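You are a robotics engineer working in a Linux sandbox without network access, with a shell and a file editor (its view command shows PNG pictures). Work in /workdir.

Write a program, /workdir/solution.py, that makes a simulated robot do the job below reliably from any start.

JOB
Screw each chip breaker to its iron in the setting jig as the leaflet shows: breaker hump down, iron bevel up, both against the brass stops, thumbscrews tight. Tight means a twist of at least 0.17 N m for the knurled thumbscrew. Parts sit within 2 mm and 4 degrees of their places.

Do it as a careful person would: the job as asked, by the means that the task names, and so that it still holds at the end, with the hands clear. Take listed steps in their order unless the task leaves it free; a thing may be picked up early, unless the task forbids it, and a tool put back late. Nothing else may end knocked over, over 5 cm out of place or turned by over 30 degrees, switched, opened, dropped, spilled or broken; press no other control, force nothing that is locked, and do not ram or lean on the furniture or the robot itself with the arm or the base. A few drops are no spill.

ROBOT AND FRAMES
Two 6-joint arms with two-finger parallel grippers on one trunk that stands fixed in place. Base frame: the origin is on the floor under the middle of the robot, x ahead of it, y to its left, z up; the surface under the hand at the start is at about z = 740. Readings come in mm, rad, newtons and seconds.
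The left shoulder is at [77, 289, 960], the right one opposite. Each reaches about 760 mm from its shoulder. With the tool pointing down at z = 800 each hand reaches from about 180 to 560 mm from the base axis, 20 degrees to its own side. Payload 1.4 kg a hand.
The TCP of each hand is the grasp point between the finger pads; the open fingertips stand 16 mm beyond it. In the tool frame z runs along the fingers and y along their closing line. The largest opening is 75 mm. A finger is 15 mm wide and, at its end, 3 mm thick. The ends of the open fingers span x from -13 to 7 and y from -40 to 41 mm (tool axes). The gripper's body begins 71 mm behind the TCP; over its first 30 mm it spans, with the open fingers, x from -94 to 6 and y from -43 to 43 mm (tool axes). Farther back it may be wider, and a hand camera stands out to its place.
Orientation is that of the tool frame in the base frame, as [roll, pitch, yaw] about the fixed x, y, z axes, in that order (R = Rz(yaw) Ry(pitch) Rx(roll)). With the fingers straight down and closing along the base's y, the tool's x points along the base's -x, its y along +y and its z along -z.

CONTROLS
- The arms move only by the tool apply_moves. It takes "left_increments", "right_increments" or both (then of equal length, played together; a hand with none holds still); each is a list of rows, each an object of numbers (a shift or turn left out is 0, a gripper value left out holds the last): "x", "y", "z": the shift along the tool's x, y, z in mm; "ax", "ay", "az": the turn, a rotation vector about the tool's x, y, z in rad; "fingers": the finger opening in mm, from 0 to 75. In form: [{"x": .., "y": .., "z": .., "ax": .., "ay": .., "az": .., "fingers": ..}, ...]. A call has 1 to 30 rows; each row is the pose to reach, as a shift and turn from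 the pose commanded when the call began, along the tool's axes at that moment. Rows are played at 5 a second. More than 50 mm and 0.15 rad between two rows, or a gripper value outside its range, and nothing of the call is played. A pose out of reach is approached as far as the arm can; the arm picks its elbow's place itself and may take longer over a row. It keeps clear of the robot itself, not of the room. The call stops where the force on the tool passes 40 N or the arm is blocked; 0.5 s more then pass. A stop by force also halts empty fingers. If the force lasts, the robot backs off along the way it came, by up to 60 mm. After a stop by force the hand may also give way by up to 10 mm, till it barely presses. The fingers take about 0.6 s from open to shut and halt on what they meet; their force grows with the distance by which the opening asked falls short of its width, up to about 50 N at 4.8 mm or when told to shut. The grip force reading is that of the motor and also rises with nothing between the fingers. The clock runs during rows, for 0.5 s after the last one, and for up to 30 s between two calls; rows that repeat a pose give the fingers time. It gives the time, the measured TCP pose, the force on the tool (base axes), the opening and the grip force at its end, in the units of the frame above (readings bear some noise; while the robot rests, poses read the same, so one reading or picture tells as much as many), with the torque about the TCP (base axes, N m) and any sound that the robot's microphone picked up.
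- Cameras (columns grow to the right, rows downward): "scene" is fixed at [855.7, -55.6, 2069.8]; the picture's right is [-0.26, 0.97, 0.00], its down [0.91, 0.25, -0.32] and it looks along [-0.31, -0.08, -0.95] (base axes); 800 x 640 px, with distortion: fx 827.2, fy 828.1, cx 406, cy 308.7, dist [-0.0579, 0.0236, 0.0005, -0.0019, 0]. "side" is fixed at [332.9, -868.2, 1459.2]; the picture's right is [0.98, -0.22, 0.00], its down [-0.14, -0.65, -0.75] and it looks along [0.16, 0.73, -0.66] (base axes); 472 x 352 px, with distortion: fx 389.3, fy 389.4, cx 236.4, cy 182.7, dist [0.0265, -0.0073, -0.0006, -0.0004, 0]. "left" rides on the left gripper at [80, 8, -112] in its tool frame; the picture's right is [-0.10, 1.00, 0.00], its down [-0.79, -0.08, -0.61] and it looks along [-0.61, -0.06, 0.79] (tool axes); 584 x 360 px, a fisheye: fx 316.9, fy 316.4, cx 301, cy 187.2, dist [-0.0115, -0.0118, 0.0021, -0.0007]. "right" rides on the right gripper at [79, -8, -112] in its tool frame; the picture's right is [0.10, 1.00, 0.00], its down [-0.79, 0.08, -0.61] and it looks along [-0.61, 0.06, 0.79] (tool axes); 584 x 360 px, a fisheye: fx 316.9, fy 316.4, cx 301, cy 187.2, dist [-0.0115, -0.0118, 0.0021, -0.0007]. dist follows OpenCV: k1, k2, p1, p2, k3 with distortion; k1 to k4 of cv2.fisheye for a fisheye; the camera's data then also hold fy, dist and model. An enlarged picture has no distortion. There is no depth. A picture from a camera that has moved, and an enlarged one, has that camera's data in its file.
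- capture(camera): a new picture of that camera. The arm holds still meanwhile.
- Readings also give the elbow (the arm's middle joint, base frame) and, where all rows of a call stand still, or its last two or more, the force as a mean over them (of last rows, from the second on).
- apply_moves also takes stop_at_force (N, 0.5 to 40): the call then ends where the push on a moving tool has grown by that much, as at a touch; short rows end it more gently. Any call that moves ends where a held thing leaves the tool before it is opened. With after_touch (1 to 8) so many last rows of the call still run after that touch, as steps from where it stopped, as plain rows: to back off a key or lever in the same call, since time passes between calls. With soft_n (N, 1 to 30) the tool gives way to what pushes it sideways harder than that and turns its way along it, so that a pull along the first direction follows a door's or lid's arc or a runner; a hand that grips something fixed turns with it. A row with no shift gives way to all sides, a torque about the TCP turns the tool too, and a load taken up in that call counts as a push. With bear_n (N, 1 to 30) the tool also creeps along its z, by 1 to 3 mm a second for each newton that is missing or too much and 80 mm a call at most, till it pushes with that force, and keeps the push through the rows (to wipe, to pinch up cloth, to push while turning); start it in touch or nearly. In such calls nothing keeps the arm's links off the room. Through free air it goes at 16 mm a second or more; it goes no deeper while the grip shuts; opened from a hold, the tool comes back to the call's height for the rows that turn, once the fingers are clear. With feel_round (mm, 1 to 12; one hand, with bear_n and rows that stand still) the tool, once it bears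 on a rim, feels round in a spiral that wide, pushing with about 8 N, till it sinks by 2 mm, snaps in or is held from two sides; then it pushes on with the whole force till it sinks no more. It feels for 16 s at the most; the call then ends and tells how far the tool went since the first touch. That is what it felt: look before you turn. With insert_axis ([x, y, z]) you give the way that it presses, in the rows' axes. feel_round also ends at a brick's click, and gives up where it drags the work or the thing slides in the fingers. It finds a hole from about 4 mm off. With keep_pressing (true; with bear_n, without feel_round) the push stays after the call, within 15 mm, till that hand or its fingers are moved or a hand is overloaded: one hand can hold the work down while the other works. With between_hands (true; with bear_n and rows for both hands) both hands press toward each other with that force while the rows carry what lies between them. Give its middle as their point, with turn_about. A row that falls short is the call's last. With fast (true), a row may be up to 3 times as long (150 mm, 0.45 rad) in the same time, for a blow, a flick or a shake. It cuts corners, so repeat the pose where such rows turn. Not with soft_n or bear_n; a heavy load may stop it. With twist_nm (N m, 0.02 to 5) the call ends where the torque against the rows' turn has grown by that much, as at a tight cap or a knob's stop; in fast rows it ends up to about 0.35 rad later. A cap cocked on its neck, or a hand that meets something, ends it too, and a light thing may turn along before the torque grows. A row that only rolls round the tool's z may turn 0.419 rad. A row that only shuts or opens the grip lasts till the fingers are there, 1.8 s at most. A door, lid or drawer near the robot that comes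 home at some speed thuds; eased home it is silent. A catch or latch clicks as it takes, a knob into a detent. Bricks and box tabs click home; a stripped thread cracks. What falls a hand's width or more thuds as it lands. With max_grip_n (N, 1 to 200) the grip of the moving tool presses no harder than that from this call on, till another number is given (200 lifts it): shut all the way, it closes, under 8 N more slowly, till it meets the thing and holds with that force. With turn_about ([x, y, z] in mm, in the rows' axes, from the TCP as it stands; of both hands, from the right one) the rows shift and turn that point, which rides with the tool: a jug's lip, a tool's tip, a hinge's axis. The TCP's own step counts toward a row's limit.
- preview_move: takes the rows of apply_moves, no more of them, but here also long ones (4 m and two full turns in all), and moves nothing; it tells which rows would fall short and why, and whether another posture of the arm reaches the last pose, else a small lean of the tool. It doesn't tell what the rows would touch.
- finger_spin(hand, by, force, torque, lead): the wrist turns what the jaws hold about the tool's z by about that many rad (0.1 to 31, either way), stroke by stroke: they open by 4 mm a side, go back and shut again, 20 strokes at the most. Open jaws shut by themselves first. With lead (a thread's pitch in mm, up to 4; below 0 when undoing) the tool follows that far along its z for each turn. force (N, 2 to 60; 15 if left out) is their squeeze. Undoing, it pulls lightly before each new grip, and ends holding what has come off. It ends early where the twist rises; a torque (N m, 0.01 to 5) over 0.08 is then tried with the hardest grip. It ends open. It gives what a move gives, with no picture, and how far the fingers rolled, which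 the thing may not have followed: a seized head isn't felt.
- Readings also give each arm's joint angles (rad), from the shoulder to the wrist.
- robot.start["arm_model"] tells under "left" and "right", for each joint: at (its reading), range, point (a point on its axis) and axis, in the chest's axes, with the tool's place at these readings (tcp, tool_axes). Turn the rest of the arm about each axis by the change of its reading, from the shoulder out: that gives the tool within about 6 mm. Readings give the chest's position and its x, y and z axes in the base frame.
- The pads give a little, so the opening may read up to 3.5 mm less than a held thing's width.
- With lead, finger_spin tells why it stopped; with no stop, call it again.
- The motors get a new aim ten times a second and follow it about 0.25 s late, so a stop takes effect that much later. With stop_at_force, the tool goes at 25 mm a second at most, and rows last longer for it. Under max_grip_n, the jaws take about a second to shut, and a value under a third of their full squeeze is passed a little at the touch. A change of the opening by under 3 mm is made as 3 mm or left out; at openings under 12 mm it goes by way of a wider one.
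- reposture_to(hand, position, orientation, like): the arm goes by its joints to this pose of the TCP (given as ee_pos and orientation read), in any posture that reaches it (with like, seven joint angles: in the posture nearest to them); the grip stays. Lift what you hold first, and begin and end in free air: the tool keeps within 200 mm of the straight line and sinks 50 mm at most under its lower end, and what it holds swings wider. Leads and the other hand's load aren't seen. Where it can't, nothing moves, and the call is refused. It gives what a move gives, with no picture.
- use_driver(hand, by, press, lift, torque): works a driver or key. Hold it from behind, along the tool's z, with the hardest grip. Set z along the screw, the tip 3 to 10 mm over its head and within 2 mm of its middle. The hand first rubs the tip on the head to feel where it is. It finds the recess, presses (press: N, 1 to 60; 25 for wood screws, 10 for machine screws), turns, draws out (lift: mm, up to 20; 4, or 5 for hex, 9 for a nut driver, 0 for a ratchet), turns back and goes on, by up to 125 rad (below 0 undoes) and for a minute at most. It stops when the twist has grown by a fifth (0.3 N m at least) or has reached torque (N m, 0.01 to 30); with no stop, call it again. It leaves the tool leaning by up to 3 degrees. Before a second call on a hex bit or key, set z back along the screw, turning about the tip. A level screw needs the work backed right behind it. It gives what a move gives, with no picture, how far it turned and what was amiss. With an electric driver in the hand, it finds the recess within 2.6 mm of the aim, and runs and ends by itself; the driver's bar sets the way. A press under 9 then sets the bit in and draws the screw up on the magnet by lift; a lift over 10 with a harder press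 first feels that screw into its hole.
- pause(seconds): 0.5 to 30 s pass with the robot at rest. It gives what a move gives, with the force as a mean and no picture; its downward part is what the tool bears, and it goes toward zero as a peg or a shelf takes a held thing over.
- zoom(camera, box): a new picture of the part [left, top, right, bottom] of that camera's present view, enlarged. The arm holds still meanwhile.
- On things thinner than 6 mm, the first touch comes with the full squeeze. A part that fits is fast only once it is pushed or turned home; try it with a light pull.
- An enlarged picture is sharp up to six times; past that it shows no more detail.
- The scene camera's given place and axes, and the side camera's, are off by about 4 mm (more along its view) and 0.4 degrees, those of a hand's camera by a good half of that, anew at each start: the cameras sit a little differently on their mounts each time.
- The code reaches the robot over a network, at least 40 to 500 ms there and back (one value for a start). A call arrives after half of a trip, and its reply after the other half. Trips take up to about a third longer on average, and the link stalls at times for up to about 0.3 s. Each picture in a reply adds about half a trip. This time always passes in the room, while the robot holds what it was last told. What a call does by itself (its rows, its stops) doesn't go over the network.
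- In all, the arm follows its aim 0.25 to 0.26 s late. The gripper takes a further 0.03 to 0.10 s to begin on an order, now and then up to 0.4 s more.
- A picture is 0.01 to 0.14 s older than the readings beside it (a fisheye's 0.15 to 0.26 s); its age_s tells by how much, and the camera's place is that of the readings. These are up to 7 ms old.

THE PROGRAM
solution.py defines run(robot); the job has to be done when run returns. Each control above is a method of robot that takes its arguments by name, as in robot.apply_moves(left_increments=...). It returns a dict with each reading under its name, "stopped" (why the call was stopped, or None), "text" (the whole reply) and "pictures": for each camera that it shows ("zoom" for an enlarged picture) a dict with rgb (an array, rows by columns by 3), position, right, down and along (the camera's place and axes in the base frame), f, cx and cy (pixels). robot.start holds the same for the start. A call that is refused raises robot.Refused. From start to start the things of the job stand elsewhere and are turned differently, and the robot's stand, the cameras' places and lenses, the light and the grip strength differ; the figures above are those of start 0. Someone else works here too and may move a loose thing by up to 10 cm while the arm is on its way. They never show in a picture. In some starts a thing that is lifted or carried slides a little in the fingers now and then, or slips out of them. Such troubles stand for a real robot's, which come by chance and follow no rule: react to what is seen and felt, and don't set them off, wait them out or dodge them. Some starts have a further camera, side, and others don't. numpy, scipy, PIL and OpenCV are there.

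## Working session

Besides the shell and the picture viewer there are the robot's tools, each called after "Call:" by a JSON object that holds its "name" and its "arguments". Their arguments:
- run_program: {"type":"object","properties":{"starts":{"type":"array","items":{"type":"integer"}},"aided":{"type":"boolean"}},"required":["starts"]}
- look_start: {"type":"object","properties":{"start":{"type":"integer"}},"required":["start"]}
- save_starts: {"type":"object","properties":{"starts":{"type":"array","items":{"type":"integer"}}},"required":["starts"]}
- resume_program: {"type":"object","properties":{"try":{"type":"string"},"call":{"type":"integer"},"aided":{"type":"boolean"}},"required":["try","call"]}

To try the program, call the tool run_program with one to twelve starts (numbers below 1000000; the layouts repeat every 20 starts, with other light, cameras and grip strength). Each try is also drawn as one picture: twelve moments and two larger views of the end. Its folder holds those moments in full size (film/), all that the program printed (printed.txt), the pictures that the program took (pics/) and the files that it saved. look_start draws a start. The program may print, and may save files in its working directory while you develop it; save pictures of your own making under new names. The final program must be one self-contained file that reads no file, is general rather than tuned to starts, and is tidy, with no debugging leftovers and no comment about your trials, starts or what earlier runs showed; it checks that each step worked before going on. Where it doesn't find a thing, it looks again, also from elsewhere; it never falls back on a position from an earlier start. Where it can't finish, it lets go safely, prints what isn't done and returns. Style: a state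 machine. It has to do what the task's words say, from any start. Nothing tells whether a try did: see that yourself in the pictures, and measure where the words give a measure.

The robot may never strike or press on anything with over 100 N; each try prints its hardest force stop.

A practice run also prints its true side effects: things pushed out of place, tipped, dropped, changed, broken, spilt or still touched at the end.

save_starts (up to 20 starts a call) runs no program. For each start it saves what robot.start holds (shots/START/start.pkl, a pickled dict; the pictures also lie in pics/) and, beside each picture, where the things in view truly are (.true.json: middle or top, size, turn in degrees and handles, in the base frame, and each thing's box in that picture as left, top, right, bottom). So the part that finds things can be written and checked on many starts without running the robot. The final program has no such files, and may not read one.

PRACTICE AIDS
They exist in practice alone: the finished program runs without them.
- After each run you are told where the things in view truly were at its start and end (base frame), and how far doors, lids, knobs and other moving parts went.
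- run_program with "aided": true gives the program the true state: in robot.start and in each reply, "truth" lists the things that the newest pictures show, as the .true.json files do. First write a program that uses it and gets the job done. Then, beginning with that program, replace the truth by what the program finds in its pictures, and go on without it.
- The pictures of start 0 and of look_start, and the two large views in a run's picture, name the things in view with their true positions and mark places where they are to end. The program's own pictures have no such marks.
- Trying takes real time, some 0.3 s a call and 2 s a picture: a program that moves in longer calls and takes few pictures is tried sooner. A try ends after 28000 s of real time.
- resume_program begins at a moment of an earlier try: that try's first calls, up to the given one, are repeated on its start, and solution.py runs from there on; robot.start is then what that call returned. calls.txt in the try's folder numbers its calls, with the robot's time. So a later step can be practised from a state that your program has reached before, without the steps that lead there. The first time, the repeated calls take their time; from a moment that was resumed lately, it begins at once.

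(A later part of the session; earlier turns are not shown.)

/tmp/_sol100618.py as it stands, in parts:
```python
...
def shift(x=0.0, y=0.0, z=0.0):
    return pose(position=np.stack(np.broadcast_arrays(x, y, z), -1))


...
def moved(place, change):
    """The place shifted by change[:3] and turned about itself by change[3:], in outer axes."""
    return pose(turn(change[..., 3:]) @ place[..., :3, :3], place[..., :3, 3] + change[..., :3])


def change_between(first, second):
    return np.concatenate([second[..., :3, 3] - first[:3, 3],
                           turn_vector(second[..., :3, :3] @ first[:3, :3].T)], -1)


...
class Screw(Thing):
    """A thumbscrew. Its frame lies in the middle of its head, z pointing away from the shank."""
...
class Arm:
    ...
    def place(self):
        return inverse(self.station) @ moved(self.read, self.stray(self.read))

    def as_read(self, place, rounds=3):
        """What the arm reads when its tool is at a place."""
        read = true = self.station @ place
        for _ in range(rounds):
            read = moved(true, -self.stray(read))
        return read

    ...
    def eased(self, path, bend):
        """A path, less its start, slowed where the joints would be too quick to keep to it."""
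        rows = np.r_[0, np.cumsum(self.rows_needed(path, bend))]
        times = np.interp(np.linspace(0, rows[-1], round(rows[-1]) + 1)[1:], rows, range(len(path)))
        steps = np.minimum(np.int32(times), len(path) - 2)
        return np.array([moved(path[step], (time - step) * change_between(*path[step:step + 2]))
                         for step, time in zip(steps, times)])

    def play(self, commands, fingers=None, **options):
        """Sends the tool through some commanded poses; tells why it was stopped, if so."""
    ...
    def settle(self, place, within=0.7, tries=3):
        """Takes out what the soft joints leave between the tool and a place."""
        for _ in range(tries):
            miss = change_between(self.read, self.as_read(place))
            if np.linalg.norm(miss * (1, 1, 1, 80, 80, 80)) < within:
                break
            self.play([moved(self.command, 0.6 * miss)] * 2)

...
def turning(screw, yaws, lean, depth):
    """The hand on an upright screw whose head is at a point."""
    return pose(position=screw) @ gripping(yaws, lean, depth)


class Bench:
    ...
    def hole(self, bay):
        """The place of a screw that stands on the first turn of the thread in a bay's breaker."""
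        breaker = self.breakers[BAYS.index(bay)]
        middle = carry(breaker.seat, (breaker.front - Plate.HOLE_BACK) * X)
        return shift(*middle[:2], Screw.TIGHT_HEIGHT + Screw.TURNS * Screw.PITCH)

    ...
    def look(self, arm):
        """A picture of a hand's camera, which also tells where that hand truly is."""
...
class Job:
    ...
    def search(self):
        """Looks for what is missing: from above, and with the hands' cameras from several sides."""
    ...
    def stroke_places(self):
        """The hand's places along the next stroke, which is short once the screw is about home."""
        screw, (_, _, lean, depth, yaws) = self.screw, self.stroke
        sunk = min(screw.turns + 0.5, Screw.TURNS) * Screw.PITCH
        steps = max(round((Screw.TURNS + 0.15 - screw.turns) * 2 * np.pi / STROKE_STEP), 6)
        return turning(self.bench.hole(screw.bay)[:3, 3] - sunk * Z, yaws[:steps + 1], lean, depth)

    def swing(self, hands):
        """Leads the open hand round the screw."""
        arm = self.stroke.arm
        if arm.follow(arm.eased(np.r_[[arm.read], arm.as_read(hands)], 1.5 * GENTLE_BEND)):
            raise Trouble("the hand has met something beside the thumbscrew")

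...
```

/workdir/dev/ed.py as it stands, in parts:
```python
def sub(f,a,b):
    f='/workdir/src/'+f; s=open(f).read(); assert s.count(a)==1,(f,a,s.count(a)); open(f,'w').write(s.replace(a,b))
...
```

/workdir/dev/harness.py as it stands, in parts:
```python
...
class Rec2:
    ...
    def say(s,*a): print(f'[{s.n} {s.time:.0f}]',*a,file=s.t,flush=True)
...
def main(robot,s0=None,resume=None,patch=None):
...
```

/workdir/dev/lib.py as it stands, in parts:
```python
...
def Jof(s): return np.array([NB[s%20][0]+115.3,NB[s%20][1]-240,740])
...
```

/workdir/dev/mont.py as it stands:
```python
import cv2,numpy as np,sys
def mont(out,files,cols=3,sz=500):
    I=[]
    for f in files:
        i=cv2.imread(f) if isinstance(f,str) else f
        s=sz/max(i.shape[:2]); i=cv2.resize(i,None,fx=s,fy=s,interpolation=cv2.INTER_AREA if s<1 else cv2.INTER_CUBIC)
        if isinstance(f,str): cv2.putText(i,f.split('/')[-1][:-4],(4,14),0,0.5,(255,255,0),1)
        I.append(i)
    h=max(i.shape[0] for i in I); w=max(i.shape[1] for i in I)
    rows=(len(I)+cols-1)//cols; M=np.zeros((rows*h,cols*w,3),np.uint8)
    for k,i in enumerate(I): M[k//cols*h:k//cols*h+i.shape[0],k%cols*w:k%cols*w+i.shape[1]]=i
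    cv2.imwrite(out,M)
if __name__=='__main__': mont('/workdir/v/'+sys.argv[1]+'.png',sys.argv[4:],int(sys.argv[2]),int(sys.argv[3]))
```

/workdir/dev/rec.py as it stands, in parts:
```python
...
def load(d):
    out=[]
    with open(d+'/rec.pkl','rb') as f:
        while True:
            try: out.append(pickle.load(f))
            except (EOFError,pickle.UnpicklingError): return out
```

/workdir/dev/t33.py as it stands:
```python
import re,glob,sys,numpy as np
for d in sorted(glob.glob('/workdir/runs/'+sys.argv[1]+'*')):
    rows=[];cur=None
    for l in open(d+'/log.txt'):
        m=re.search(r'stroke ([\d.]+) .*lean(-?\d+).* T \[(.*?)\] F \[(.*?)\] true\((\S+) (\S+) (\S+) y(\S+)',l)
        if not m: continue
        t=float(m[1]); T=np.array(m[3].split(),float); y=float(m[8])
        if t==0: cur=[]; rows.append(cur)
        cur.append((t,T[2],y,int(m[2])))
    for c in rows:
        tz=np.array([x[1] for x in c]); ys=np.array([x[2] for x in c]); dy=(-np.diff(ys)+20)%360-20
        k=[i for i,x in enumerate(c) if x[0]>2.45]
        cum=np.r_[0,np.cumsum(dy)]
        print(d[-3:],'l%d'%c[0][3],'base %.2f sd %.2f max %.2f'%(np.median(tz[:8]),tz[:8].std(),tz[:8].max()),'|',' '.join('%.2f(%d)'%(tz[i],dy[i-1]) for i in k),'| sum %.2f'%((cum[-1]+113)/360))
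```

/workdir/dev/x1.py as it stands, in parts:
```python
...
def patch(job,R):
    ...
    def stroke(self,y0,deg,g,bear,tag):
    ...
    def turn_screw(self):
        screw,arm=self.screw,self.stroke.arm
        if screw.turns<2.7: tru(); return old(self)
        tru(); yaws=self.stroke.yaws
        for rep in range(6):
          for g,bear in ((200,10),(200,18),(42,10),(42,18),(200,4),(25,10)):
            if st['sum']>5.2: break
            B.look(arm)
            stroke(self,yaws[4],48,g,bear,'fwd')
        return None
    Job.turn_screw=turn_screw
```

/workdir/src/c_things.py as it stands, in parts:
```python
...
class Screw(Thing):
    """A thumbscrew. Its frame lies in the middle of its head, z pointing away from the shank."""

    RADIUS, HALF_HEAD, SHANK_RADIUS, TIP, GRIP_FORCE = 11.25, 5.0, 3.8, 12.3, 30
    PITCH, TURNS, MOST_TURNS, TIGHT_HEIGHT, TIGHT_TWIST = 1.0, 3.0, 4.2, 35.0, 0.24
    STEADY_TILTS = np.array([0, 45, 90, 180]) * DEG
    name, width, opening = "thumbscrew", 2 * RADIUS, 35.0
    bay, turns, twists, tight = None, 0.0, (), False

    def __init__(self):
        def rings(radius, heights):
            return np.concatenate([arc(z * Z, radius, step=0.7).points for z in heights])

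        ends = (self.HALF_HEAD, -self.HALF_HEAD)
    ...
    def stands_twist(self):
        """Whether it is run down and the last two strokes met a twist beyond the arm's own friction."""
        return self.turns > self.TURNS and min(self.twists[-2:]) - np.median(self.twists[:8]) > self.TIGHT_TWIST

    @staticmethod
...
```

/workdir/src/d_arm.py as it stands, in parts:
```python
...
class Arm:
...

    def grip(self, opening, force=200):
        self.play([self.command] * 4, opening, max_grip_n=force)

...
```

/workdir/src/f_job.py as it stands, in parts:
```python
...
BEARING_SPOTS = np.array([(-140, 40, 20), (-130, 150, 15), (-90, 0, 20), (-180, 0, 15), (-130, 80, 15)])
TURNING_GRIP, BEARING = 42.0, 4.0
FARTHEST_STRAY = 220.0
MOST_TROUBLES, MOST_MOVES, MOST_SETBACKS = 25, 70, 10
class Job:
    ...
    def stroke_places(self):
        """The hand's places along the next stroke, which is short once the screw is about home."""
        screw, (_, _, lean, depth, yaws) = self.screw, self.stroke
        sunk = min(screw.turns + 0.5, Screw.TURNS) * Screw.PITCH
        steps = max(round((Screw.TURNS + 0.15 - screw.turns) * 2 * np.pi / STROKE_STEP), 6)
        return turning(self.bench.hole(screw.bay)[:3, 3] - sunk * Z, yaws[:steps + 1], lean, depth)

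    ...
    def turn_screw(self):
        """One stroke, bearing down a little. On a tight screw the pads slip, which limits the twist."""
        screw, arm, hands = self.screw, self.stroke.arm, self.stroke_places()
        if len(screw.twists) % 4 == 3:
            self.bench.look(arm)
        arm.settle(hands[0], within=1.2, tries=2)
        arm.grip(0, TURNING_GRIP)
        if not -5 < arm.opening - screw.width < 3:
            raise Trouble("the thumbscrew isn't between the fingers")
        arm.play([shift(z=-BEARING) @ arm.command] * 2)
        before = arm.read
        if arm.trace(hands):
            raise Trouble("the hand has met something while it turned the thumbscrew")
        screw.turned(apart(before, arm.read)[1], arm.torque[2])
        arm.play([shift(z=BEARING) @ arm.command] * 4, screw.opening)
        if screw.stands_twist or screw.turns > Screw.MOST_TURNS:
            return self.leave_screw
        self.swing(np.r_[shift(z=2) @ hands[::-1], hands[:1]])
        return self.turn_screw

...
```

```bash
cd /workdir/dev; grep " X \|TROUBLE\|CRASH\|TEXT\|STOPPED" ../runs/040_start138/log.txt | sed 's/\[[0-9]* [0-9]*\] X //' | cut -c1-120 | head -70
```

```text
fwd g 200 bear 10 from 2.828 to 2.961 t0 z771.0 adv 48 of 48 Tz 0.06 Fz 1 13 11 hz 46.5
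fwd g 200 bear 18 from 2.961 to 3.069 t0 z771.0 adv 39 of 48 Tz 0.42 Fz 1 23 21 hz 43.9
fwd g 42 bear 10 from 3.072 to 3.128 t0 z771.0 adv 20 of 48 Tz 0.15 Fz 2 14 11 hz 45.4
fwd g 42 bear 18 from 3.128 to 3.239 t0 z771.0 adv 40 of 48 Tz 0.30 Fz 1 21 21 hz 43.8
fwd g 200 bear 4 from 3.239 to 3.303 t0 z771.0 adv 23 of 48 Tz 0.20 Fz 1 5 4 hz 46.4
fwd g 25 bear 10 from 3.303 to 3.331 t0 z771.0 adv 10 of 48 Tz 0.17 Fz -0 13 9 hz 45.6
fwd g 200 bear 10 from 3.331 to 3.456 t0 z771.0 adv 45 of 48 Tz 0.33 Fz 0 12 10 hz 45.2
fwd g 200 bear 18 from 3.456 to 3.567 t0 z771.0 adv 40 of 48 Tz 0.41 Fz 1 22 20 hz 43.3
fwd g 42 bear 10 from 3.569 to 3.569 t0 z771.0 adv 0 of 48 Tz 0.28 Fz -0 12 12 hz 45.7
fwd g 42 bear 18 from 3.569 to 3.569 t0 z771.0 adv 0 of 48 Tz 0.39 Fz -0 22 21 hz 43.4
fwd g 200 bear 4 from 3.569 to 3.569 t0 z771.0 adv 0 of 48 Tz 0.56 Fz 1 7 3 hz 47.5
fwd g 25 bear 10 from 3.569 to 3.569 t0 z771.0 adv 0 of 48 Tz 0.29 Fz -0 12 13 hz 45.1
fwd g 200 bear 10 from 3.567 to 3.569 t0 z771.0 adv 1 of 48 Tz 0.43 Fz 1 12 11 hz 45.3
fwd g 200 bear 18 from 3.569 to 3.569 t0 z771.0 adv 0 of 48 Tz 0.48 Fz -0 21 18 hz 44.3
fwd g 42 bear 10 from 3.569 to 3.569 t0 z771.0 adv 0 of 48 Tz 0.30 Fz -1 12 12 hz 44.8
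fwd g 42 bear 18 from 3.569 to 3.569 t0 z771.0 adv 0 of 48 Tz 0.34 Fz 1 20 19 hz 43.6
fwd g 200 bear 4 from 3.567 to 3.569 t0 z771.0 adv 1 of 48 Tz 0.50 Fz 1 7 4 hz 47.2
fwd g 25 bear 10 from 3.567 to 3.569 t0 z771.0 adv 1 of 48 Tz 0.29 Fz -0 11 10 hz 45.1
fwd g 200 bear 10 from 3.569 to 3.569 t0 z771.0 adv 0 of 48 Tz 0.55 Fz -0 10 9 hz 45.5
fwd g 200 bear 18 from 3.569 to 3.569 t0 z771.0 adv 0 of 48 Tz 0.54 Fz 0 19 20 hz 43.5
fwd g 42 bear 10 from 3.567 to 3.569 t0 z771.0 adv 1 of 48 Tz 0.32 Fz -1 12 11 hz 45.3
fwd g 42 bear 18 from 3.567 to 3.569 t0 z771.0 adv 1 of 48 Tz 0.49 Fz 1 22 21 hz 43.5
fwd g 200 bear 4 from 3.567 to 3.569 t0 z771.0 adv 1 of 48 Tz 0.54 Fz -0 4 5 hz 47.3
fwd g 25 bear 10 from 3.569 to 3.569 t0 z771.0 adv 0 of 48 Tz 0.14 Fz 2 13 11 hz 44.7
fwd g 200 bear 10 from 3.567 to 3.569 t0 z771.0 adv 1 of 48 Tz 0.55 Fz -0 13 10 hz 45.1
fwd g 200 bear 18 from 3.567 to 3.569 t0 z771.0 adv 1 of 48 Tz 0.58 Fz 2 21 19 hz 43.5
fwd g 42 bear 10 from 3.567 to 3.569 t0 z771.0 adv 1 of 48 Tz 0.36 Fz -0 13 11 hz 44.9
fwd g 42 bear 18 from 3.567 to 3.569 t0 z771.0 adv 1 of 48 Tz 0.42 Fz 2 23 23 hz 43.5
fwd g 200 bear 4 from 3.569 to 3.569 t0 z771.0 adv 0 of 48 Tz 0.52 Fz 1 4 3 hz 47.2
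fwd g 25 bear 10 from 3.569 to 3.569 t0 z771.0 adv 0 of 48 Tz 0.29 Fz -0 14 10 hz 45.0
fwd g 200 bear 10 from 3.567 to 3.569 t0 z771.0 adv 1 of 48 Tz 0.70 Fz 0 12 11 hz 45.5
fwd g 200 bear 18 from 3.567 to 3.569 t0 z771.0 adv 1 of 48 Tz 0.49 Fz 0 20 20 hz 43.2
fwd g 42 bear 10 from 3.569 to 3.569 t0 z771.0 adv 0 of 48 Tz 0.34 Fz 1 10 12 hz 45.3
fwd g 42 bear 18 from 3.569 to 3.569 t0 z771.0 adv 0 of 48 Tz 0.44 Fz 2 21 22 hz 43.7
fwd g 200 bear 4 from 3.569 to 3.569 t0 z771.0 adv 0 of 48 Tz 0.56 Fz 1 7 2 hz 47.8
fwd g 25 bear 10 from 3.569 to 3.569 t0 z771.0 adv 0 of 48 Tz 0.09 Fz 1 11 11 hz 45.0
```

```bash
cd /workdir/dev; python3 - <<'E'
s=open('x1.py').read()
a=s.index("        for rep in range(6):"); b=s.index("        return None")
s=s[:a]+"""        way=1
        for rep in range(18):
          B.look(arm)
          for g,bear in ((200,4),(200,9),(200,14),(200,20),(200,-1)):
            if st['sum']>3.44: way=-1
            if st['sum']<3.27: way=1
            stroke(self,yaws[4] if way>0 else yaws[10],36*way,g,bear,'fwd' if way>0 else 'bck')
"""+s[b:]
open('x1.py','w').write(s)
E
cat > t37.py <<'E'
import re,sys,numpy as np
rows={}
for l in open(sys.argv[1]):
    m=re.search(r'X (\w+) g (\d+) bear (\S+) from (\S+) to (\S+) .*adv (\S+) of (\S+) Tz (\S+)',l)
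    if m and float(m[4])>3.1: rows.setdefault((int(m[2]),float(m[3]),m[1]),[]).append((abs(float(m[6])),float(m[8]),float(m[4])))
    elif 'TROUBLE' in l or 'CRASH' in l or 'STOPPED' in l: print(l[:150])
for k in sorted(rows): r=np.array(rows[k]); print(k,'mean %.0f'%r[:,0].mean(),' '.join('%.0f(%.0f)'%(a,100*abs(t)) for a,t,_ in r))
E
```

```text
(no output)
```

Call:
{"name": "resume_program", "arguments": {"try": "037_start138", "call": 348, "aided": true}}

```text
start 138: the program ran to its end; ended at 1635 s after 748 calls; force stops 0; side effects: none; picture: runs/041_start138/film.png
truly, at the start (base frame, mm): narrow chip breaker middle [510.0, 110.0, 756.0], turned -90.0 degrees; narrow plane iron middle [599.0, -399.0, 757.0], turned -92.0 degrees; medium chip breaker middle [600.0, 110.0, 756.0], turned -90.0 degrees; medium plane iron middle [416.0, -400.0, 757.0], turned -90.0 degrees; wide chip breaker middle [420.0, 110.0, 756.0], turned -90.0 degrees; wide plane iron middle [510.0, -400.0, 757.0], turned -90.0 degrees; knurled thumbscrew middle [332.0, 20.0, 749.0], turned -169.0 degrees; knurled thumbscrew middle [379.0, -69.0, 749.0], turned -168.0 degrees; knurled thumbscrew middle [350.0, -279.0, 749.0], turned 132.0 degrees; plane knob middle [510.0, 320.0, 774.0], turned -90.0 degrees; plane frog middle [395.0, 382.0, 752.0], turned -90.0 degrees; plane handle middle [510.0, 406.0, 805.0], turned -90.0 degrees; knurled handle bolt middle [610.0, 315.0, 812.0], turned -90.0 degrees; steel knob ring middle [385.0, 510.0, 744.0], turned -90.0 degrees
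truly, at the end (base frame, mm): narrow chip breaker middle [566.0, -50.0, 764.0], turned 180.0 degrees; narrow plane iron middle [546.0, -50.0, 768.0], turned -180.0 degrees; medium chip breaker middle [565.0, -130.0, 764.0], turned 180.0 degrees; medium plane iron middle [541.0, -130.0, 768.0], turned -180.0 degrees; wide chip breaker middle [566.0, -218.0, 764.0], turned 179.0 degrees; wide plane iron middle [536.0, -218.0, 768.0], turned 180.0 degrees; knurled thumbscrew middle [550.0, -218.0, 771.0], turned 65.0 degrees; knurled thumbscrew middle [379.0, -69.0, 749.0], turned -168.0 degrees; knurled thumbscrew middle [350.0, -279.0, 749.0], turned 132.0 degrees; chip breaker leaflet middle [821.0, -97.0, 873.0], turned -84.0 degrees; plane frog middle [395.0, 382.0, 752.0], turned -90.0 degrees; steel knob ring middle [385.0, 510.0, 744.0], turned -90.0 degrees; plane handle middle [510.0, 406.0, 805.0], turned -90.0 degrees; plane knob middle [510.0, 320.0, 774.0], turned -90.0 degrees; grey plane body middle [510.0, 640.0, 776.0], turned -90.0 degrees; knurled handle bolt middle [610.0, 315.0, 812.0], turned -90.0 degrees
troubles 0 moves 10 seated 6 tight 0 t 1635
```

```bash
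cd /workdir/dev; python3 t37.py ../runs/041_start138/log.txt
```

```text
(200, -1.0, 'bck') mean 3 1(40) 1(34) 1(45) 0(71) 1(94) 1(49) 26(11) 1(45) 1(86) 1(70)
(200, -1.0, 'fwd') mean 7 30(24) 0(83) 0(52) 1(65) 1(65) 22(21) 1(63) 0(83)
(200, 4.0, 'bck') mean 14 1(34) 1(37) 1(62) 1(64) 16(50) 22(79) 30(18) 29(16) 15(31) 19(22)
(200, 4.0, 'fwd') mean 11 34(23) 0(90) 9(28) 0(64) 33(31) 0(59) 1(62)
(200, 9.0, 'bck') mean 10 14(86) 1(43) 1(41) 1(78) 26(14) 34(27) 1(28) 2(43)
(200, 9.0, 'fwd') mean 7 28(26) 23(20) 1(83) 5(30) 1(24) 1(59) 1(65) 1(60) 1(64)
(200, 14.0, 'bck') mean 20 11(27) 0(42) 32(16) 29(18) 30(13) 21(17) 11(23) 30(19)
(200, 14.0, 'fwd') mean 16 6(29) 33(31) 33(29) 33(31) 1(46) 4(29) 1(65) 33(31) 1(60)
(200, 20.0, 'bck') mean 22 28(16) 27(20) 26(23) 31(23) 24(19) 1(72) 16(17)
(200, 20.0, 'fwd') mean 24 11(13) 34(34) 25(19) 16(34) 31(36) 33(27) 33(30) 26(31) 18(23) 30(40) 11(19)
```

```bash
cd /workdir/dev; cat ed.py; cat > e1.py <<'E'
from ed import *
sub('c_things','''    PITCH, TURNS, MOST_TURNS, TIGHT_HEIGHT, TIGHT_TWIST = 1.0, 3.0, 4.2, 35.0, 0.24
''','''    PITCH, TURNS, TIGHT_HEIGHT, TIGHT_TWIST = 1.0, 3.0, 35.0, 0.24
    FEWEST_TURNS, MOST_TURNS = 4.1, 5.0
''')
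sub('c_things','''        """Whether it is run down and the last two strokes met a twist beyond the arm's own friction."""
        return self.turns > self.TURNS and min(self.twists[-2:]) - np.median(self.twists[:8]) > self.TIGHT_TWIST
''','''        """Whether, well past its seat, the last strokes met the twist asked for and some more.

        What the first strokes read is the friction of the arm's own joints.
        """
        return (self.turns > self.FEWEST_TURNS
                and np.median(self.twists[-3:]) - np.median(self.twists[:8]) > self.TIGHT_TWIST)
''')
sub('f_job','''TURNING_GRIP, BEARING = 42.0, 4.0
''','''LIGHT_STROKE, FIRM_STROKE = (42, 4.0), (200, 19.0)  # the grip in N, and how far the hand bears down in mm
''')
sub('f_job','''        """The hand's places along the next stroke, which is short once the screw is about home."""''','''        """The hand's places along the next stroke, which is short once the screw is on its seat."""''')
sub('f_job','''        steps = max(round((Screw.TURNS + 0.15 - screw.turns) * 2 * np.pi / STROKE_STEP), 6)
''','''        steps = max(round((Screw.TURNS + 0.02 - screw.turns) * 2 * np.pi / STROKE_STEP), 8)
''')
sub('f_job','''        """One stroke, bearing down a little. On a tight screw the pads slip, which limits the twist."""
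        screw, arm, hands = self.screw, self.stroke.arm, self.stroke_places()
''','''        """One stroke: light up to the seat, then firm. The pads slip in the end, which limits the twist."""
        screw, arm, hands = self.screw, self.stroke.arm, self.stroke_places()
        grip, bearing = FIRM_STROKE if screw.turns > Screw.TURNS - 0.1 else LIGHT_STROKE
''')
sub('f_job','''        arm.grip(0, TURNING_GRIP)
''','''        arm.grip(0, grip)
''')
sub('f_job','''        arm.play([shift(z=-BEARING) @ arm.command] * 2)
''','''        arm.bear(bearing)
''')
sub('f_job','''        arm.play([shift(z=BEARING) @ arm.command] * 4, screw.opening)
''','''        arm.bear(-bearing)
        arm.grip(screw.opening)
''')
sub('d_arm','''    def grip(self, opening, force=200):
''','''    def bear(self, depth):
        """Lowers the command, so that the soft joints press the tool on what it holds."""
        self.play(list(shift(z=-depth * np.array([0.5, 1, 1])) @ self.command))

    def grip(self, opening, force=200):
''')
E
python3 e1.py; grep -n "REACH_SCREW" ../runs/037_start137/log.txt; grep -n "REACH_SCREW" ../runs/037_start121/log.txt; python3 mock.py 4 0.01 | tail -1; ./sm m_start4; grep -n "twist\|turns" mock.py | cut -c1-220
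```

```text
def sub(f,a,b):
    f='/workdir/src/'+f; s=open(f).read(); assert s.count(a)==1,(f,a,s.count(a)); open(f,'w').write(s.replace(a,b))
def between(f,a,b,new):
    f='/workdir/src/'+f; s=open(f).read(); i=s.index(a); j=s.index(b,i); open(f,'w').write(s[:i]+new+s[j:])
292:[498 813] REACH_SCREW
297:[500 818] REACH_SCREW
302:[502 821] REACH_SCREW
307:[504 824] REACH_SCREW
312:[506 828] REACH_SCREW
317:[508 831] REACH_SCREW
322:[510 834] REACH_SCREW
327:[512 837] REACH_SCREW
332:[514 840] REACH_SCREW
337:[516 844] REACH_SCREW
362:[551 902] REACH_SCREW
462:[790 1348] REACH_SCREW
253:[455 704] REACH_SCREW
322:[627 1014] REACH_SCREW
479:[975 1614] REACH_SCREW
troubles 1 moves 16 seated 6 tight 3 t 1186
m_start4 30:wBr 59:DnBl 73:nBr 102:DmBl 117:mBr 147:mIr 173:mIr 199:DwIr 209:wIr 235:DnIr 246:nIr 273:nIr <283 the held thing left the tool> [283 carry the right arm didn't get there: the held thing left the tool] 285:search 292:nIr 320:Sr 346:T 439:Sr 465:T 581:Sr 607:T END troubles 1 moves 16 tight 3 real 42 cpu 43 t=1186 learnfail 0
25:    def apply_moves(f,left_increments=None,right_increments=None,twist_nm=None,**k):Traceback (most recent call last):
  File "/workdir/dev/e1.py", line 2, in <module>
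    sub('c_things','''    PITCH, TURNS, MOST_TURNS, TIGHT_HEIGHT, TIGHT_TWIST = 1.0, 3.0, 4.2, 35.0, 0.24
    ~~~^^^^^^^^^^^^^^^^^^^^^^^^^^^^^^^^^^^^^^^^^^^^^^^^^^^^^^^^^^^^^^^^^^^^^^^^^^^^^^^^^^^^^^^^^^^^^^^^^^
    ''','''    PITCH, TURNS, TIGHT_HEIGHT, TIGHT_TWIST = 1.0, 3.0, 35.0, 0.24
    ^^^^^^^^^^^^^^^^^^^^^^^^^^^^^^^^^^^^^^^^^^^^^^^^^^^^^^^^^^^^^^^^^^^^^^^^^
        FEWEST_TURNS, MOST_TURNS = 4.1, 5.0
        ^^^^^^^^^^^^^^^^^^^^^^^^^^^^^^^^^^^
    ''')
    ^^^^
  File "/workdir/dev/ed.py", line 2, in sub
    f='/workdir/src/'+f; s=open(f).read(); assert s.count(a)==1,(f,a,s.count(a)); open(f,'w').write(s.replace(a,b))
                           ~~~~^^^
FileNotFoundError: [Errno 2] No such file or directory: '/workdir/src/c_things'
```

```bash
cd /workdir/dev; sed -i "s#f='/workdir/src/'+f;#f='/workdir/src/'+f+('' if f.endswith('.py') else '.py');#" ed.py; python3 e1.py; python3 mock.py 4 0.01 | tail -1; ./sm m_start4; cat > ../solution.py <<'E'
import sys; sys.path.insert(0,'/workdir/dev')
from harness import main
def run(robot): main(robot,137,resume=('037_start137',498))
E
```

```text
troubles 1 moves 16 seated 6 tight 3 t 1499
m_start4 30:wBr 59:DnBl 73:nBr 102:DmBl 117:mBr 147:mIr 173:mIr 199:DwIr 209:wIr 235:DnIr 246:nIr 273:nIr <283 the held thing left the tool> [283 carry the right arm didn't get there: the held thing left the tool] 285:search 292:nIr 320:Sr 346:T 499:Sr 525:T 705:Sr 731:T END troubles 1 moves 16 tight 3 real 43 cpu 43 t=1499 learnfail 0
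```

Call:
{"name": "resume_program", "arguments": {"try": "037_start137", "call": 498, "aided": true}}

```text
start 137: the program ran to its end; ended at 2231 s after 714 calls; force stops 0; side effects: none; picture: runs/042_start137/film.png
truly, at the start (base frame, mm): narrow chip breaker middle [560.0, 210.0, 756.0], turned -90.0 degrees; narrow plane iron middle [650.0, -300.0, 757.0], turned -90.0 degrees; medium chip breaker middle [650.0, 210.0, 756.0], turned -90.0 degrees; medium plane iron middle [470.0, -300.0, 757.0], turned -90.0 degrees; wide chip breaker middle [470.0, 210.0, 756.0], turned -90.0 degrees; wide plane iron middle [560.0, -300.0, 757.0], turned -90.0 degrees; knurled thumbscrew middle [379.0, 25.0, 748.0], turned 107.0 degrees; knurled thumbscrew middle [405.0, -35.0, 756.0], turned -90.0 degrees; knurled thumbscrew middle [380.0, -145.0, 749.0], turned 75.0 degrees; plane frog middle [445.0, 482.0, 752.0], turned -90.0 degrees; plane knob middle [560.0, 420.0, 774.0], turned -90.0 degrees; plane handle middle [560.0, 506.0, 805.0], turned -90.0 degrees; knurled handle bolt middle [660.0, 415.0, 812.0], turned -90.0 degrees
truly, at the end (base frame, mm): narrow chip breaker middle [616.0, 50.0, 764.0], turned -180.0 degrees; narrow plane iron middle [596.0, 50.0, 768.0], turned 180.0 degrees; medium chip breaker middle [616.0, -30.0, 764.0], turned 180.0 degrees; medium plane iron middle [590.0, -30.0, 768.0], turned -180.0 degrees; wide chip breaker middle [616.0, -118.0, 764.0], turned 180.0 degrees; wide plane iron middle [586.0, -118.0, 768.0], turned 180.0 degrees; knurled thumbscrew middle [600.0, -118.0, 771.0], turned 170.0 degrees; knurled thumbscrew middle [600.0, -30.0, 771.0], turned 76.0 degrees; knurled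 thumbscrew middle [600.0, 50.0, 771.0], turned -121.0 degrees; plane frog middle [445.0, 482.0, 752.0], turned -90.0 degrees; steel knob ring middle [435.0, 610.0, 744.0], turned -90.0 degrees; plane handle middle [560.0, 506.0, 805.0], turned -90.0 degrees; plane knob middle [560.0, 420.0, 774.0], turned -90.0 degrees; knurled handle bolt middle [660.0, 415.0, 812.0], turned -90.0 degrees
troubles 2 moves 17 seated 6 tight 3 t 2230
```

```bash
cd /workdir/dev; python3 t33.py 042; ./sm 042; grep "stroke [34]\|stroke 2.[89]" ../runs/042_start137/log.txt | cut -c1-130 | head -36
```

```text
137 l27 base 0.07 sd 0.02 max 0.08 | -0.01(65) 0.08(65) 0.17(46) 0.20(46) 0.22(26) 0.63(1) 0.39(0) 0.46(0) 0.52(0) 0.30(31) 0.32(46) 0.35(42) | sum 3.70
137 l34 base 0.06 sd 0.03 max 0.08 | 0.08(66) 0.09(65) 0.30(47) 0.61(24) 0.68(1) 0.18(29) 0.75(0) 0.75(1) 0.15(45) 0.24(47) 0.49(44) 0.60(0) | sum 3.70
137 l38 base 0.07 sd 0.03 max 0.09 | 0.04(65) 0.07(66) 0.11(48) 0.06(48) 0.27(18) 0.37(39) 0.26(19) 0.27(44) 0.65(28) 0.58(0) 0.75(0) 0.72(0) | sum 3.72
042_start137 498:T 712:Sl 748:T 965:Sr [992 carry the thumbscrew sits too badly in the fingers] 995:search 999:T END troubles 2 moves 17 tight 3 real 1185 cpu 22 t=2230 learnfail 0
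[629 1088]   stroke 2.91 (-82 -89 44 yaw4 lean27 cant0) T [0.16 0.21 0.17] F [-3. -1. 21.] true(-75 -88 31 y183 t0 top40)
[637 1102]   stroke 3.04 (-82 -89 43 yaw4 lean27 cant-0) T [ 0.13 -0.22  0.2 ] F [-11.  -4.  20.] true(-75 -88 31 y137 t0 top40)
[645 1117]   stroke 3.17 (-79 -89 43 yaw4 lean27 cant-0) T [ 0.11 -0.15  0.22] F [-10.  -3.  18.] true(-75 -88 31 y111 t0 top40)
[655 1133]   stroke 3.30 (-76 -89 43 yaw5 lean28 cant-1) T [0.03 0.04 0.63] F [-9. -4. 16.] true(-75 -88 31 y110 t0 top40)
[662 1146]   stroke 3.43 (-74 -88 43 yaw5 lean29 cant-1) T [0.02 0.33 0.39] F [ 0.  1. 16.] true(-75 -88 31 y110 t0 top40)
[670 1160]   stroke 3.55 (-73 -89 45 yaw5 lean29 cant-1) T [-0.04  0.23  0.46] F [-1. -1. 18.] true(-75 -88 31 y110 t0 top40)
[676 1172]   stroke 3.68 (-74 -88 44 yaw5 lean29 cant-1) T [0.07 0.07 0.52] F [-5. -2. 16.] true(-75 -88 31 y110 t0 top40)
[686 1188]   stroke 3.81 (-80 -89 43 yaw4 lean27 cant-0) T [0.02 0.41 0.3 ] F [-2. -1. 20.] true(-75 -88 31 y79 t0 top40)
[694 1202]   stroke 3.94 (-83 -89 42 yaw4 lean26 cant-0) T [ 0.16 -0.05  0.32] F [-11.  -4.  20.] true(-75 -88 31 y33 t0 top40)
[700 1214]   stroke 4.06 (-81 -88 43 yaw4 lean27 cant-0) T [0.02 0.47 0.35] F [-1. -1. 19.] true(-75 -88 31 y351 t0 top40)
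[886 1574]   stroke 2.91 (-80 85 42 yaw-38 lean33 cant-0) T [0.07 0.08 0.3 ] F [-13.   6.  22.] true(-75 79 31 y249 t0 top40)
[892 1586]   stroke 3.04 (-78 82 42 yaw-36 lean34 cant-1) T [0.05 0.26 0.61] F [-9.  4. 16.] true(-75 80 31 y225 t0 top40)
[898 1599]   stroke 3.16 (-75 81 43 yaw-36 lean35 cant-1) T [0.1  0.16 0.68] F [-9.  2. 14.] true(-75 80 31 y224 t0 top40)
[908 1616]   stroke 3.29 (-79 83 42 yaw-38 lean34 cant-0) T [0.02 0.05 0.18] F [-10.   5.  17.] true(-75 80 31 y195 t0 top40)
[916 1631]   stroke 3.42 (-75 81 44 yaw-35 lean35 cant-1) T [0.13 0.27 0.75] F [-9.  2. 14.] true(-75 80 31 y195 t0 top40)
[923 1645]   stroke 3.54 (-75 82 43 yaw-36 lean35 cant-1) T [0.19 0.31 0.75] F [-2.  1. 16.] true(-75 80 31 y194 t0 top40)
[930 1658]   stroke 3.66 (-81 84 42 yaw-38 lean33 cant-0) T [0.03 0.01 0.15] F [-12.   7.  18.] true(-75 79 31 y149 t0 top40)
[940 1675]   stroke 3.79 (-81 85 41 yaw-38 lean33 cant-0) T [ 0.11 -0.07  0.24] F [-11.   5.  20.] true(-75 80 31 y102 t0 top40)
[946 1688]   stroke 3.92 (-80 84 42 yaw-37 lean33 cant-0) T [0.24 0.16 0.49] F [-8.  3. 18.] true(-75 80 31 y58 t0 top40)
[953 1701]   stroke 4.05 (-75 81 42 yaw-36 lean35 cant-0) T [0.1 0.  0.6] F [-9.  3. 14.] true(-75 80 31 y58 t0 top40)
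[1130 2077]   stroke 2.92 (-85 -3 42 yaw13 lean38 cant-0) T [ 0.44 -0.08  0.11] F [-15.  -8.  21.] true(-75 1 31 y92 t0 top40)
[1137 2091]   stroke 3.05 (-85 -2 41 yaw13 lean38 cant-0) T [ 0.45 -0.1   0.06] F [-16.  -9.  21.] true(-75 1 31 y44 t0 top40)
[1144 2105]   stroke 3.19 (-81 -1 42 yaw13 lean39 cant-0) T [ 0.3  -0.13  0.27] F [-12.  -7.  18.] true(-75 1 31 y26 t0 top40)
[1154 2122]   stroke 3.32 (-84 -1 42 yaw14 lean38 cant-0) T [0.31 0.37 0.37] F [-6. -2. 19.] true(-75 0 31 y347 t0 top40)
[1161 2137]   stroke 3.45 (-81 -1 42 yaw14 lean39 cant-0) T [ 0.24 -0.07  0.26] F [-12.  -7.  17.] true(-75 0 31 y328 t0 top40)
[1169 2153]   stroke 3.59 (-85 -2 42 yaw14 lean38 cant-0) T [0.26 0.14 0.27] F [-13.  -6.  20.] true(-75 0 31 y284 t0 top40)
[1176 2167]   stroke 3.72 (-83 -1 41 yaw15 lean39 cant-1) T [0.19 0.28 0.65] F [-10.  -5.  19.] true(-75 0 31 y256 t0 top40)
[1186 2184]   stroke 3.84 (-78 -1 43 yaw15 lean40 cant-1) T [-0.11  0.29  0.58] F [-2. -1. 15.] true(-75 0 31 y256 t0 top40)
[1194 2199]   stroke 3.97 (-80 1 42 yaw15 lean40 cant-1) T [0.32 0.18 0.75] F [-10.  -8.  17.] true(-75 0 31 y256 t0 top40)
[1202 2215]   stroke 4.10 (-80 1 42 yaw15 lean39 cant-1) T [0.34 0.04 0.72] F [-11.  -8.  16.] true(-75 0 31 y256 t0 top40)
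```

```bash
cd /workdir/dev; cat > x1.py <<'E'
from harness import *
import lib
S0=137
def patch(job,R):
    B=job.bench; old=Job.turn_screw; J0=Jof(S0); st=dict(y=None,sum=66/360)
    def tru():
        s=job.screw; c=[x for x in R.truth if 'screw' in x['name']]
        x=min(c,key=lambda x:np.linalg.norm(x['centre']-J0-s.place[:3,3]))
        if st['y'] is not None: st['sum']+=((st['y']-x['yaw']+180)%360-180)/360
        st['y']=x['yaw']; 
        return '%.3f t%s z%s'%(st['sum'],x['tilt'],x['centre'][2])
    st['sum']=0.
    def stroke(self,y0,deg,mode,bear,tag):
        screw,arm=self.screw,self.stroke.arm
        _,_,lean,depth,yaws=self.stroke
        c=B.hole(screw.bay)[:3,3]-3*Z+(2.5*Z if mode==2 else 0)
        hands=turning(c,y0-np.linspace(0,deg,int(abs(deg)/6)+1)*DEG,lean,depth)
        now=np.arctan2(-arm.place[0,1],arm.place[1,1])
        self.swing(np.r_[turning(c+2*Z,np.linspace(now,y0,int(abs(now-y0)/DEG/6)+2),lean,depth),hands[:1]])
        arm.settle(hands[0],within=1.0,tries=3)
        if mode==1: arm.bear(bear)
        arm.grip(0,200); f0=arm.force[2]
        if mode!=1: arm.bear(bear)
        f1=arm.force[2]; tru(); a=st['sum']; h0=arm.place[2,3]
        path=arm.as_read(hands); lead=change_between(path[0],arm.command)
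        arm.play(list(moved(arm.eased(path,GENTLE_BEND),lead))); t=tru()
        R.say('X',tag,'g',mode,'bear',bear,'from %.3f to'%a,t,'adv %.0f of %.0f'%((st['sum']-a)*360,deg),'Tz %.2f'%arm.torque[2],'Fz %.0f %.0f %.0f'%(f0,f1,arm.force[2]),'hz %.1f %.1f'%(h0,arm.place[2,3]))
        arm.bear(-bear); arm.grip(screw.opening)
    def turn_screw(self):
        screw,arm=self.screw,self.stroke.arm
        if screw.turns<2.85: tru(); return old(self)
        tru(); yaws=self.stroke.yaws
        way=1
        for rep in range(14):
          B.look(arm)
          for mode,bear in ((1,7),(2,19),(1,19),(0,19),(0,27),(1,12)):
            if st['sum']>3.44: way=-1
            if st['sum']<3.27: way=1
            stroke(self,yaws[2] if way>0 else yaws[8],36*way,mode,bear,'fwd' if way>0 else 'bck')
        return None
    Job.turn_screw=turn_screw
E
cat > ../solution.py <<'E'
import sys; sys.path.insert(0,'/workdir/dev')
from x1 import *
def run(robot): main(robot,137,resume=('037_start137',498),patch=patch)
E
```

```text
(no output)
```

Call:
{"name": "resume_program", "arguments": {"try": "037_start137", "call": 498, "aided": true}}

```text
start 137: the program ran to its end; ended at 2204 s after 853 calls; force stops 0; side effects: none; picture: runs/043_start137/film.png
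truly, at the start (base frame, mm): narrow chip breaker middle [560.0, 210.0, 756.0], turned -90.0 degrees; narrow plane iron middle [650.0, -300.0, 757.0], turned -90.0 degrees; medium chip breaker middle [650.0, 210.0, 756.0], turned -90.0 degrees; medium plane iron middle [470.0, -300.0, 757.0], turned -90.0 degrees; wide chip breaker middle [470.0, 210.0, 756.0], turned -90.0 degrees; wide plane iron middle [560.0, -300.0, 757.0], turned -90.0 degrees; knurled thumbscrew middle [379.0, 25.0, 748.0], turned 107.0 degrees; knurled thumbscrew middle [405.0, -35.0, 756.0], turned -90.0 degrees; knurled thumbscrew middle [380.0, -145.0, 749.0], turned 75.0 degrees; plane frog middle [445.0, 482.0, 752.0], turned -90.0 degrees; plane knob middle [560.0, 420.0, 774.0], turned -90.0 degrees; plane handle middle [560.0, 506.0, 805.0], turned -90.0 degrees; knurled handle bolt middle [660.0, 415.0, 812.0], turned -90.0 degrees
truly, at the end (base frame, mm): narrow chip breaker middle [616.0, 50.0, 764.0], turned 180.0 degrees; narrow plane iron middle [596.0, 50.0, 768.0], turned -180.0 degrees; medium chip breaker middle [616.0, -30.0, 764.0], turned 180.0 degrees; medium plane iron middle [591.0, -30.0, 768.0], turned -180.0 degrees; wide chip breaker middle [616.0, -118.0, 764.0], turned 180.0 degrees; wide plane iron middle [586.0, -118.0, 768.0], turned -180.0 degrees; knurled thumbscrew middle [600.0, -118.0, 771.0], turned -52.0 degrees; knurled thumbscrew middle [405.0, -35.0, 756.0], turned -90.0 degrees; knurled thumbscrew middle [380.0, -145.0, 749.0], turned 75.0 degrees; chip breaker leaflet middle [866.0, -91.0, 873.0], turned -97.0 degrees; plane frog middle [445.0, 482.0, 752.0], turned -90.0 degrees; steel knob ring middle [435.0, 610.0, 744.0], turned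 -90.0 degrees; plane handle middle [560.0, 506.0, 805.0], turned -90.0 degrees; plane knob middle [560.0, 420.0, 774.0], turned -90.0 degrees; knurled handle bolt middle [660.0, 415.0, 812.0], turned -90.0 degrees
troubles 1 moves 15 seated 6 tight 0 t 2204
```

```bash
cd /workdir/dev; python3 t37.py ../runs/043_start137/log.txt; grep " X " ../runs/043_start137/log.txt | sed 's/\[[0-9]* [0-9]*\] X //' | sed -n '7,18p'| cut -c1-120
```

```text
(0, 19.0, 'bck') mean 2 0(69) 0(50) 0(56) 15(14) 0(46) 1(39) 0(63)
(0, 19.0, 'fwd') mean 0 1(48) 0(72) 0(52) 0(37) 0(50) 0(61) 0(74)
(0, 27.0, 'bck') mean 23 15(17) 21(14) 33(16) 34(13) 25(25) 9(13) 25(19)
(0, 27.0, 'fwd') mean 21 34(23) 23(22) 17(28) 22(20) 19(23) 13(23) 16(28)
(1, 7.0, 'bck') mean 25 33(16) 30(22) 31(21) 13(56) 29(13) 13(23) 23(17)
(1, 7.0, 'fwd') mean 30 26(20) 31(26) 34(22) 26(27) 32(36) 31(21)
(1, 12.0, 'bck') mean 30 22(30) 24(13) 35(19) 27(21) 35(14) 31(5) 33(13)
(1, 12.0, 'fwd') mean 32 28(25) 34(29) 34(22) 32(40) 34(29) 32(29) 32(34)
(1, 19.0, 'bck') mean 33 34(13) 34(20) 36(9) 31(23) 33(20) 32(18)
(1, 19.0, 'fwd') mean 32 33(31) 29(33) 33(36) 34(30) 32(34) 29(32) 33(27)
(2, 19.0, 'bck') mean 0 0(28) 0(40) 0(55) 0(48) 1(46) 1(51)
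(2, 19.0, 'fwd') mean 0 0(32) 1(56) 0(53) 0(44) 0(48) 0(54) 0(43)
fwd g 1 bear 7 from 3.339 to 3.411 t0 z771.0 adv 26 of 36 Tz 0.20 Fz 7 7 6 hz 45.7 46.0
fwd g 2 bear 19 from 3.414 to 3.414 t0 z771.0 adv 0 of 36 Tz 0.32 Fz 2 22 17 hz 46.2 44.7
fwd g 1 bear 19 from 3.411 to 3.503 t0 z771.0 adv 33 of 36 Tz 0.31 Fz 19 19 18 hz 42.9 42.9
bck g 0 bear 19 from 3.506 to 3.506 t0 z771.0 adv 0 of -36 Tz -0.69 Fz 1 22 17 hz 43.9 43.0
bck g 0 bear 27 from 3.506 to 3.464 t0 z771.0 adv -15 of -36 Tz -0.17 Fz 0 30 27 hz 41.3 40.7
bck g 1 bear 12 from 3.461 to 3.400 t0 z771.0 adv -22 of -36 Tz -0.30 Fz 12 12 10 hz 44.9 44.3
bck g 1 bear 7 from 3.397 to 3.306 t0 z771.0 adv -33 of -36 Tz -0.16 Fz 6 6 8 hz 45.8 46.0
bck g 2 bear 19 from 3.303 to 3.303 t0 z771.0 adv 0 of -36 Tz -0.28 Fz -0 20 16 hz 46.8 46.4
bck g 1 bear 19 from 3.303 to 3.208 t0 z771.0 adv -34 of -36 Tz -0.13 Fz 18 18 17 hz 43.1 42.6
fwd g 0 bear 19 from 3.206 to 3.206 t0 z771.0 adv 0 of 36 Tz 0.72 Fz -0 21 18 hz 43.7 43.1
fwd g 0 bear 27 from 3.208 to 3.272 t0 z771.0 adv 23 of 36 Tz 0.22 Fz 0 29 28 hz 40.8 41.0
fwd g 1 bear 12 from 3.272 to 3.367 t0 z771.0 adv 34 of 36 Tz 0.29 Fz 10 10 11 hz 44.7 44.7
```

```bash
cd /workdir/dev; cat > t38.py <<'E'
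from harness import *
from collections import Counter
C={}
for n,k,d in load('/workdir/runs/043_start137'):
    if k=='call' and d[2].get('truth') and n>640:
        f=d[2]['right_force'][2]; b='F%d'%(0 if f<3 else 7 if f<9 else 12 if f<15 else 19 if f<23 else 27)
        for x in d[2]['truth']:
            if x['name'].startswith('wide') or 'screw' in x['name'] and x['centre'][2]>769: C.setdefault((x['name'],b),Counter())[(x['centre'][2],*x['foot_top_z'],x['tilt'])]+=1
for k in sorted(C): print(k,dict(C[k].most_common(5)))
E
python3 t38.py
```

```text
Traceback (most recent call last):
  File "/workdir/dev/t38.py", line 6, in <module>
    f=d[2]['right_force'][2]; b='F%d'%(0 if f<3 else 7 if f<9 else 12 if f<15 else 19 if f<23 else 27)
      ~~~~^^^^^^^^^^^^^^^
KeyError: 'right_force'
```

```bash
cd /workdir/dev; sed -i "s/and n>640:/and n>640 and 'right_force' in d[2]:/" t38.py; python3 t38.py
```

```text
('knurled thumbscrew', 'F0') {(771.0, 763.0, 780.0, 0): 427, (772.0, 763.0, 780.0, 0): 16, (772.0, 763.0, 781.0, 0): 14, (773.0, 764.0, 782.0, 0): 8, (772.0, 764.0, 781.0, 0): 7}
('knurled thumbscrew', 'F12') {(771.0, 763.0, 780.0, 0): 33, (771.0, 762.0, 780.0, 0): 9}
('knurled thumbscrew', 'F19') {(771.0, 763.0, 780.0, 0): 79, (771.0, 762.0, 780.0, 0): 17}
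('knurled thumbscrew', 'F27') {(771.0, 763.0, 780.0, 0): 17, (771.0, 762.0, 780.0, 0): 12}
('knurled thumbscrew', 'F7') {(771.0, 763.0, 780.0, 0): 31, (771.0, 762.0, 780.0, 0): 9}
('wide chip breaker', 'F0') {(764.0, 761.0, 767.0, 0): 449, (765.0, 762.0, 768.0, 0): 19, (766.0, 763.0, 769.0, 0): 9, (765.0, 762.0, 767.0, 0): 5, (764.0, 762.0, 767.0, 0): 5}
('wide chip breaker', 'F12') {(764.0, 761.0, 767.0, 0): 42}
('wide chip breaker', 'F19') {(764.0, 761.0, 767.0, 0): 93, (764.0, 761.0, 766.0, 0): 3}
('wide chip breaker', 'F27') {(764.0, 761.0, 767.0, 0): 24, (764.0, 761.0, 766.0, 0): 5}
('wide chip breaker', 'F7') {(764.0, 761.0, 767.0, 0): 40}
('wide plane iron', 'F0') {(768.0, 766.0, 769.0, 0): 425, (768.0, 767.0, 770.0, 0): 15, (768.0, 766.0, 770.0, 0): 12, (769.0, 767.0, 771.0, 0): 10, (769.0, 767.0, 770.0, 0): 9}
('wide plane iron', 'F12') {(768.0, 766.0, 769.0, 0): 42}
('wide plane iron', 'F19') {(768.0, 766.0, 769.0, 0): 96}
('wide plane iron', 'F27') {(768.0, 766.0, 769.0, 0): 29}
('wide plane iron', 'F7') {(768.0, 766.0, 769.0, 0): 40}
```

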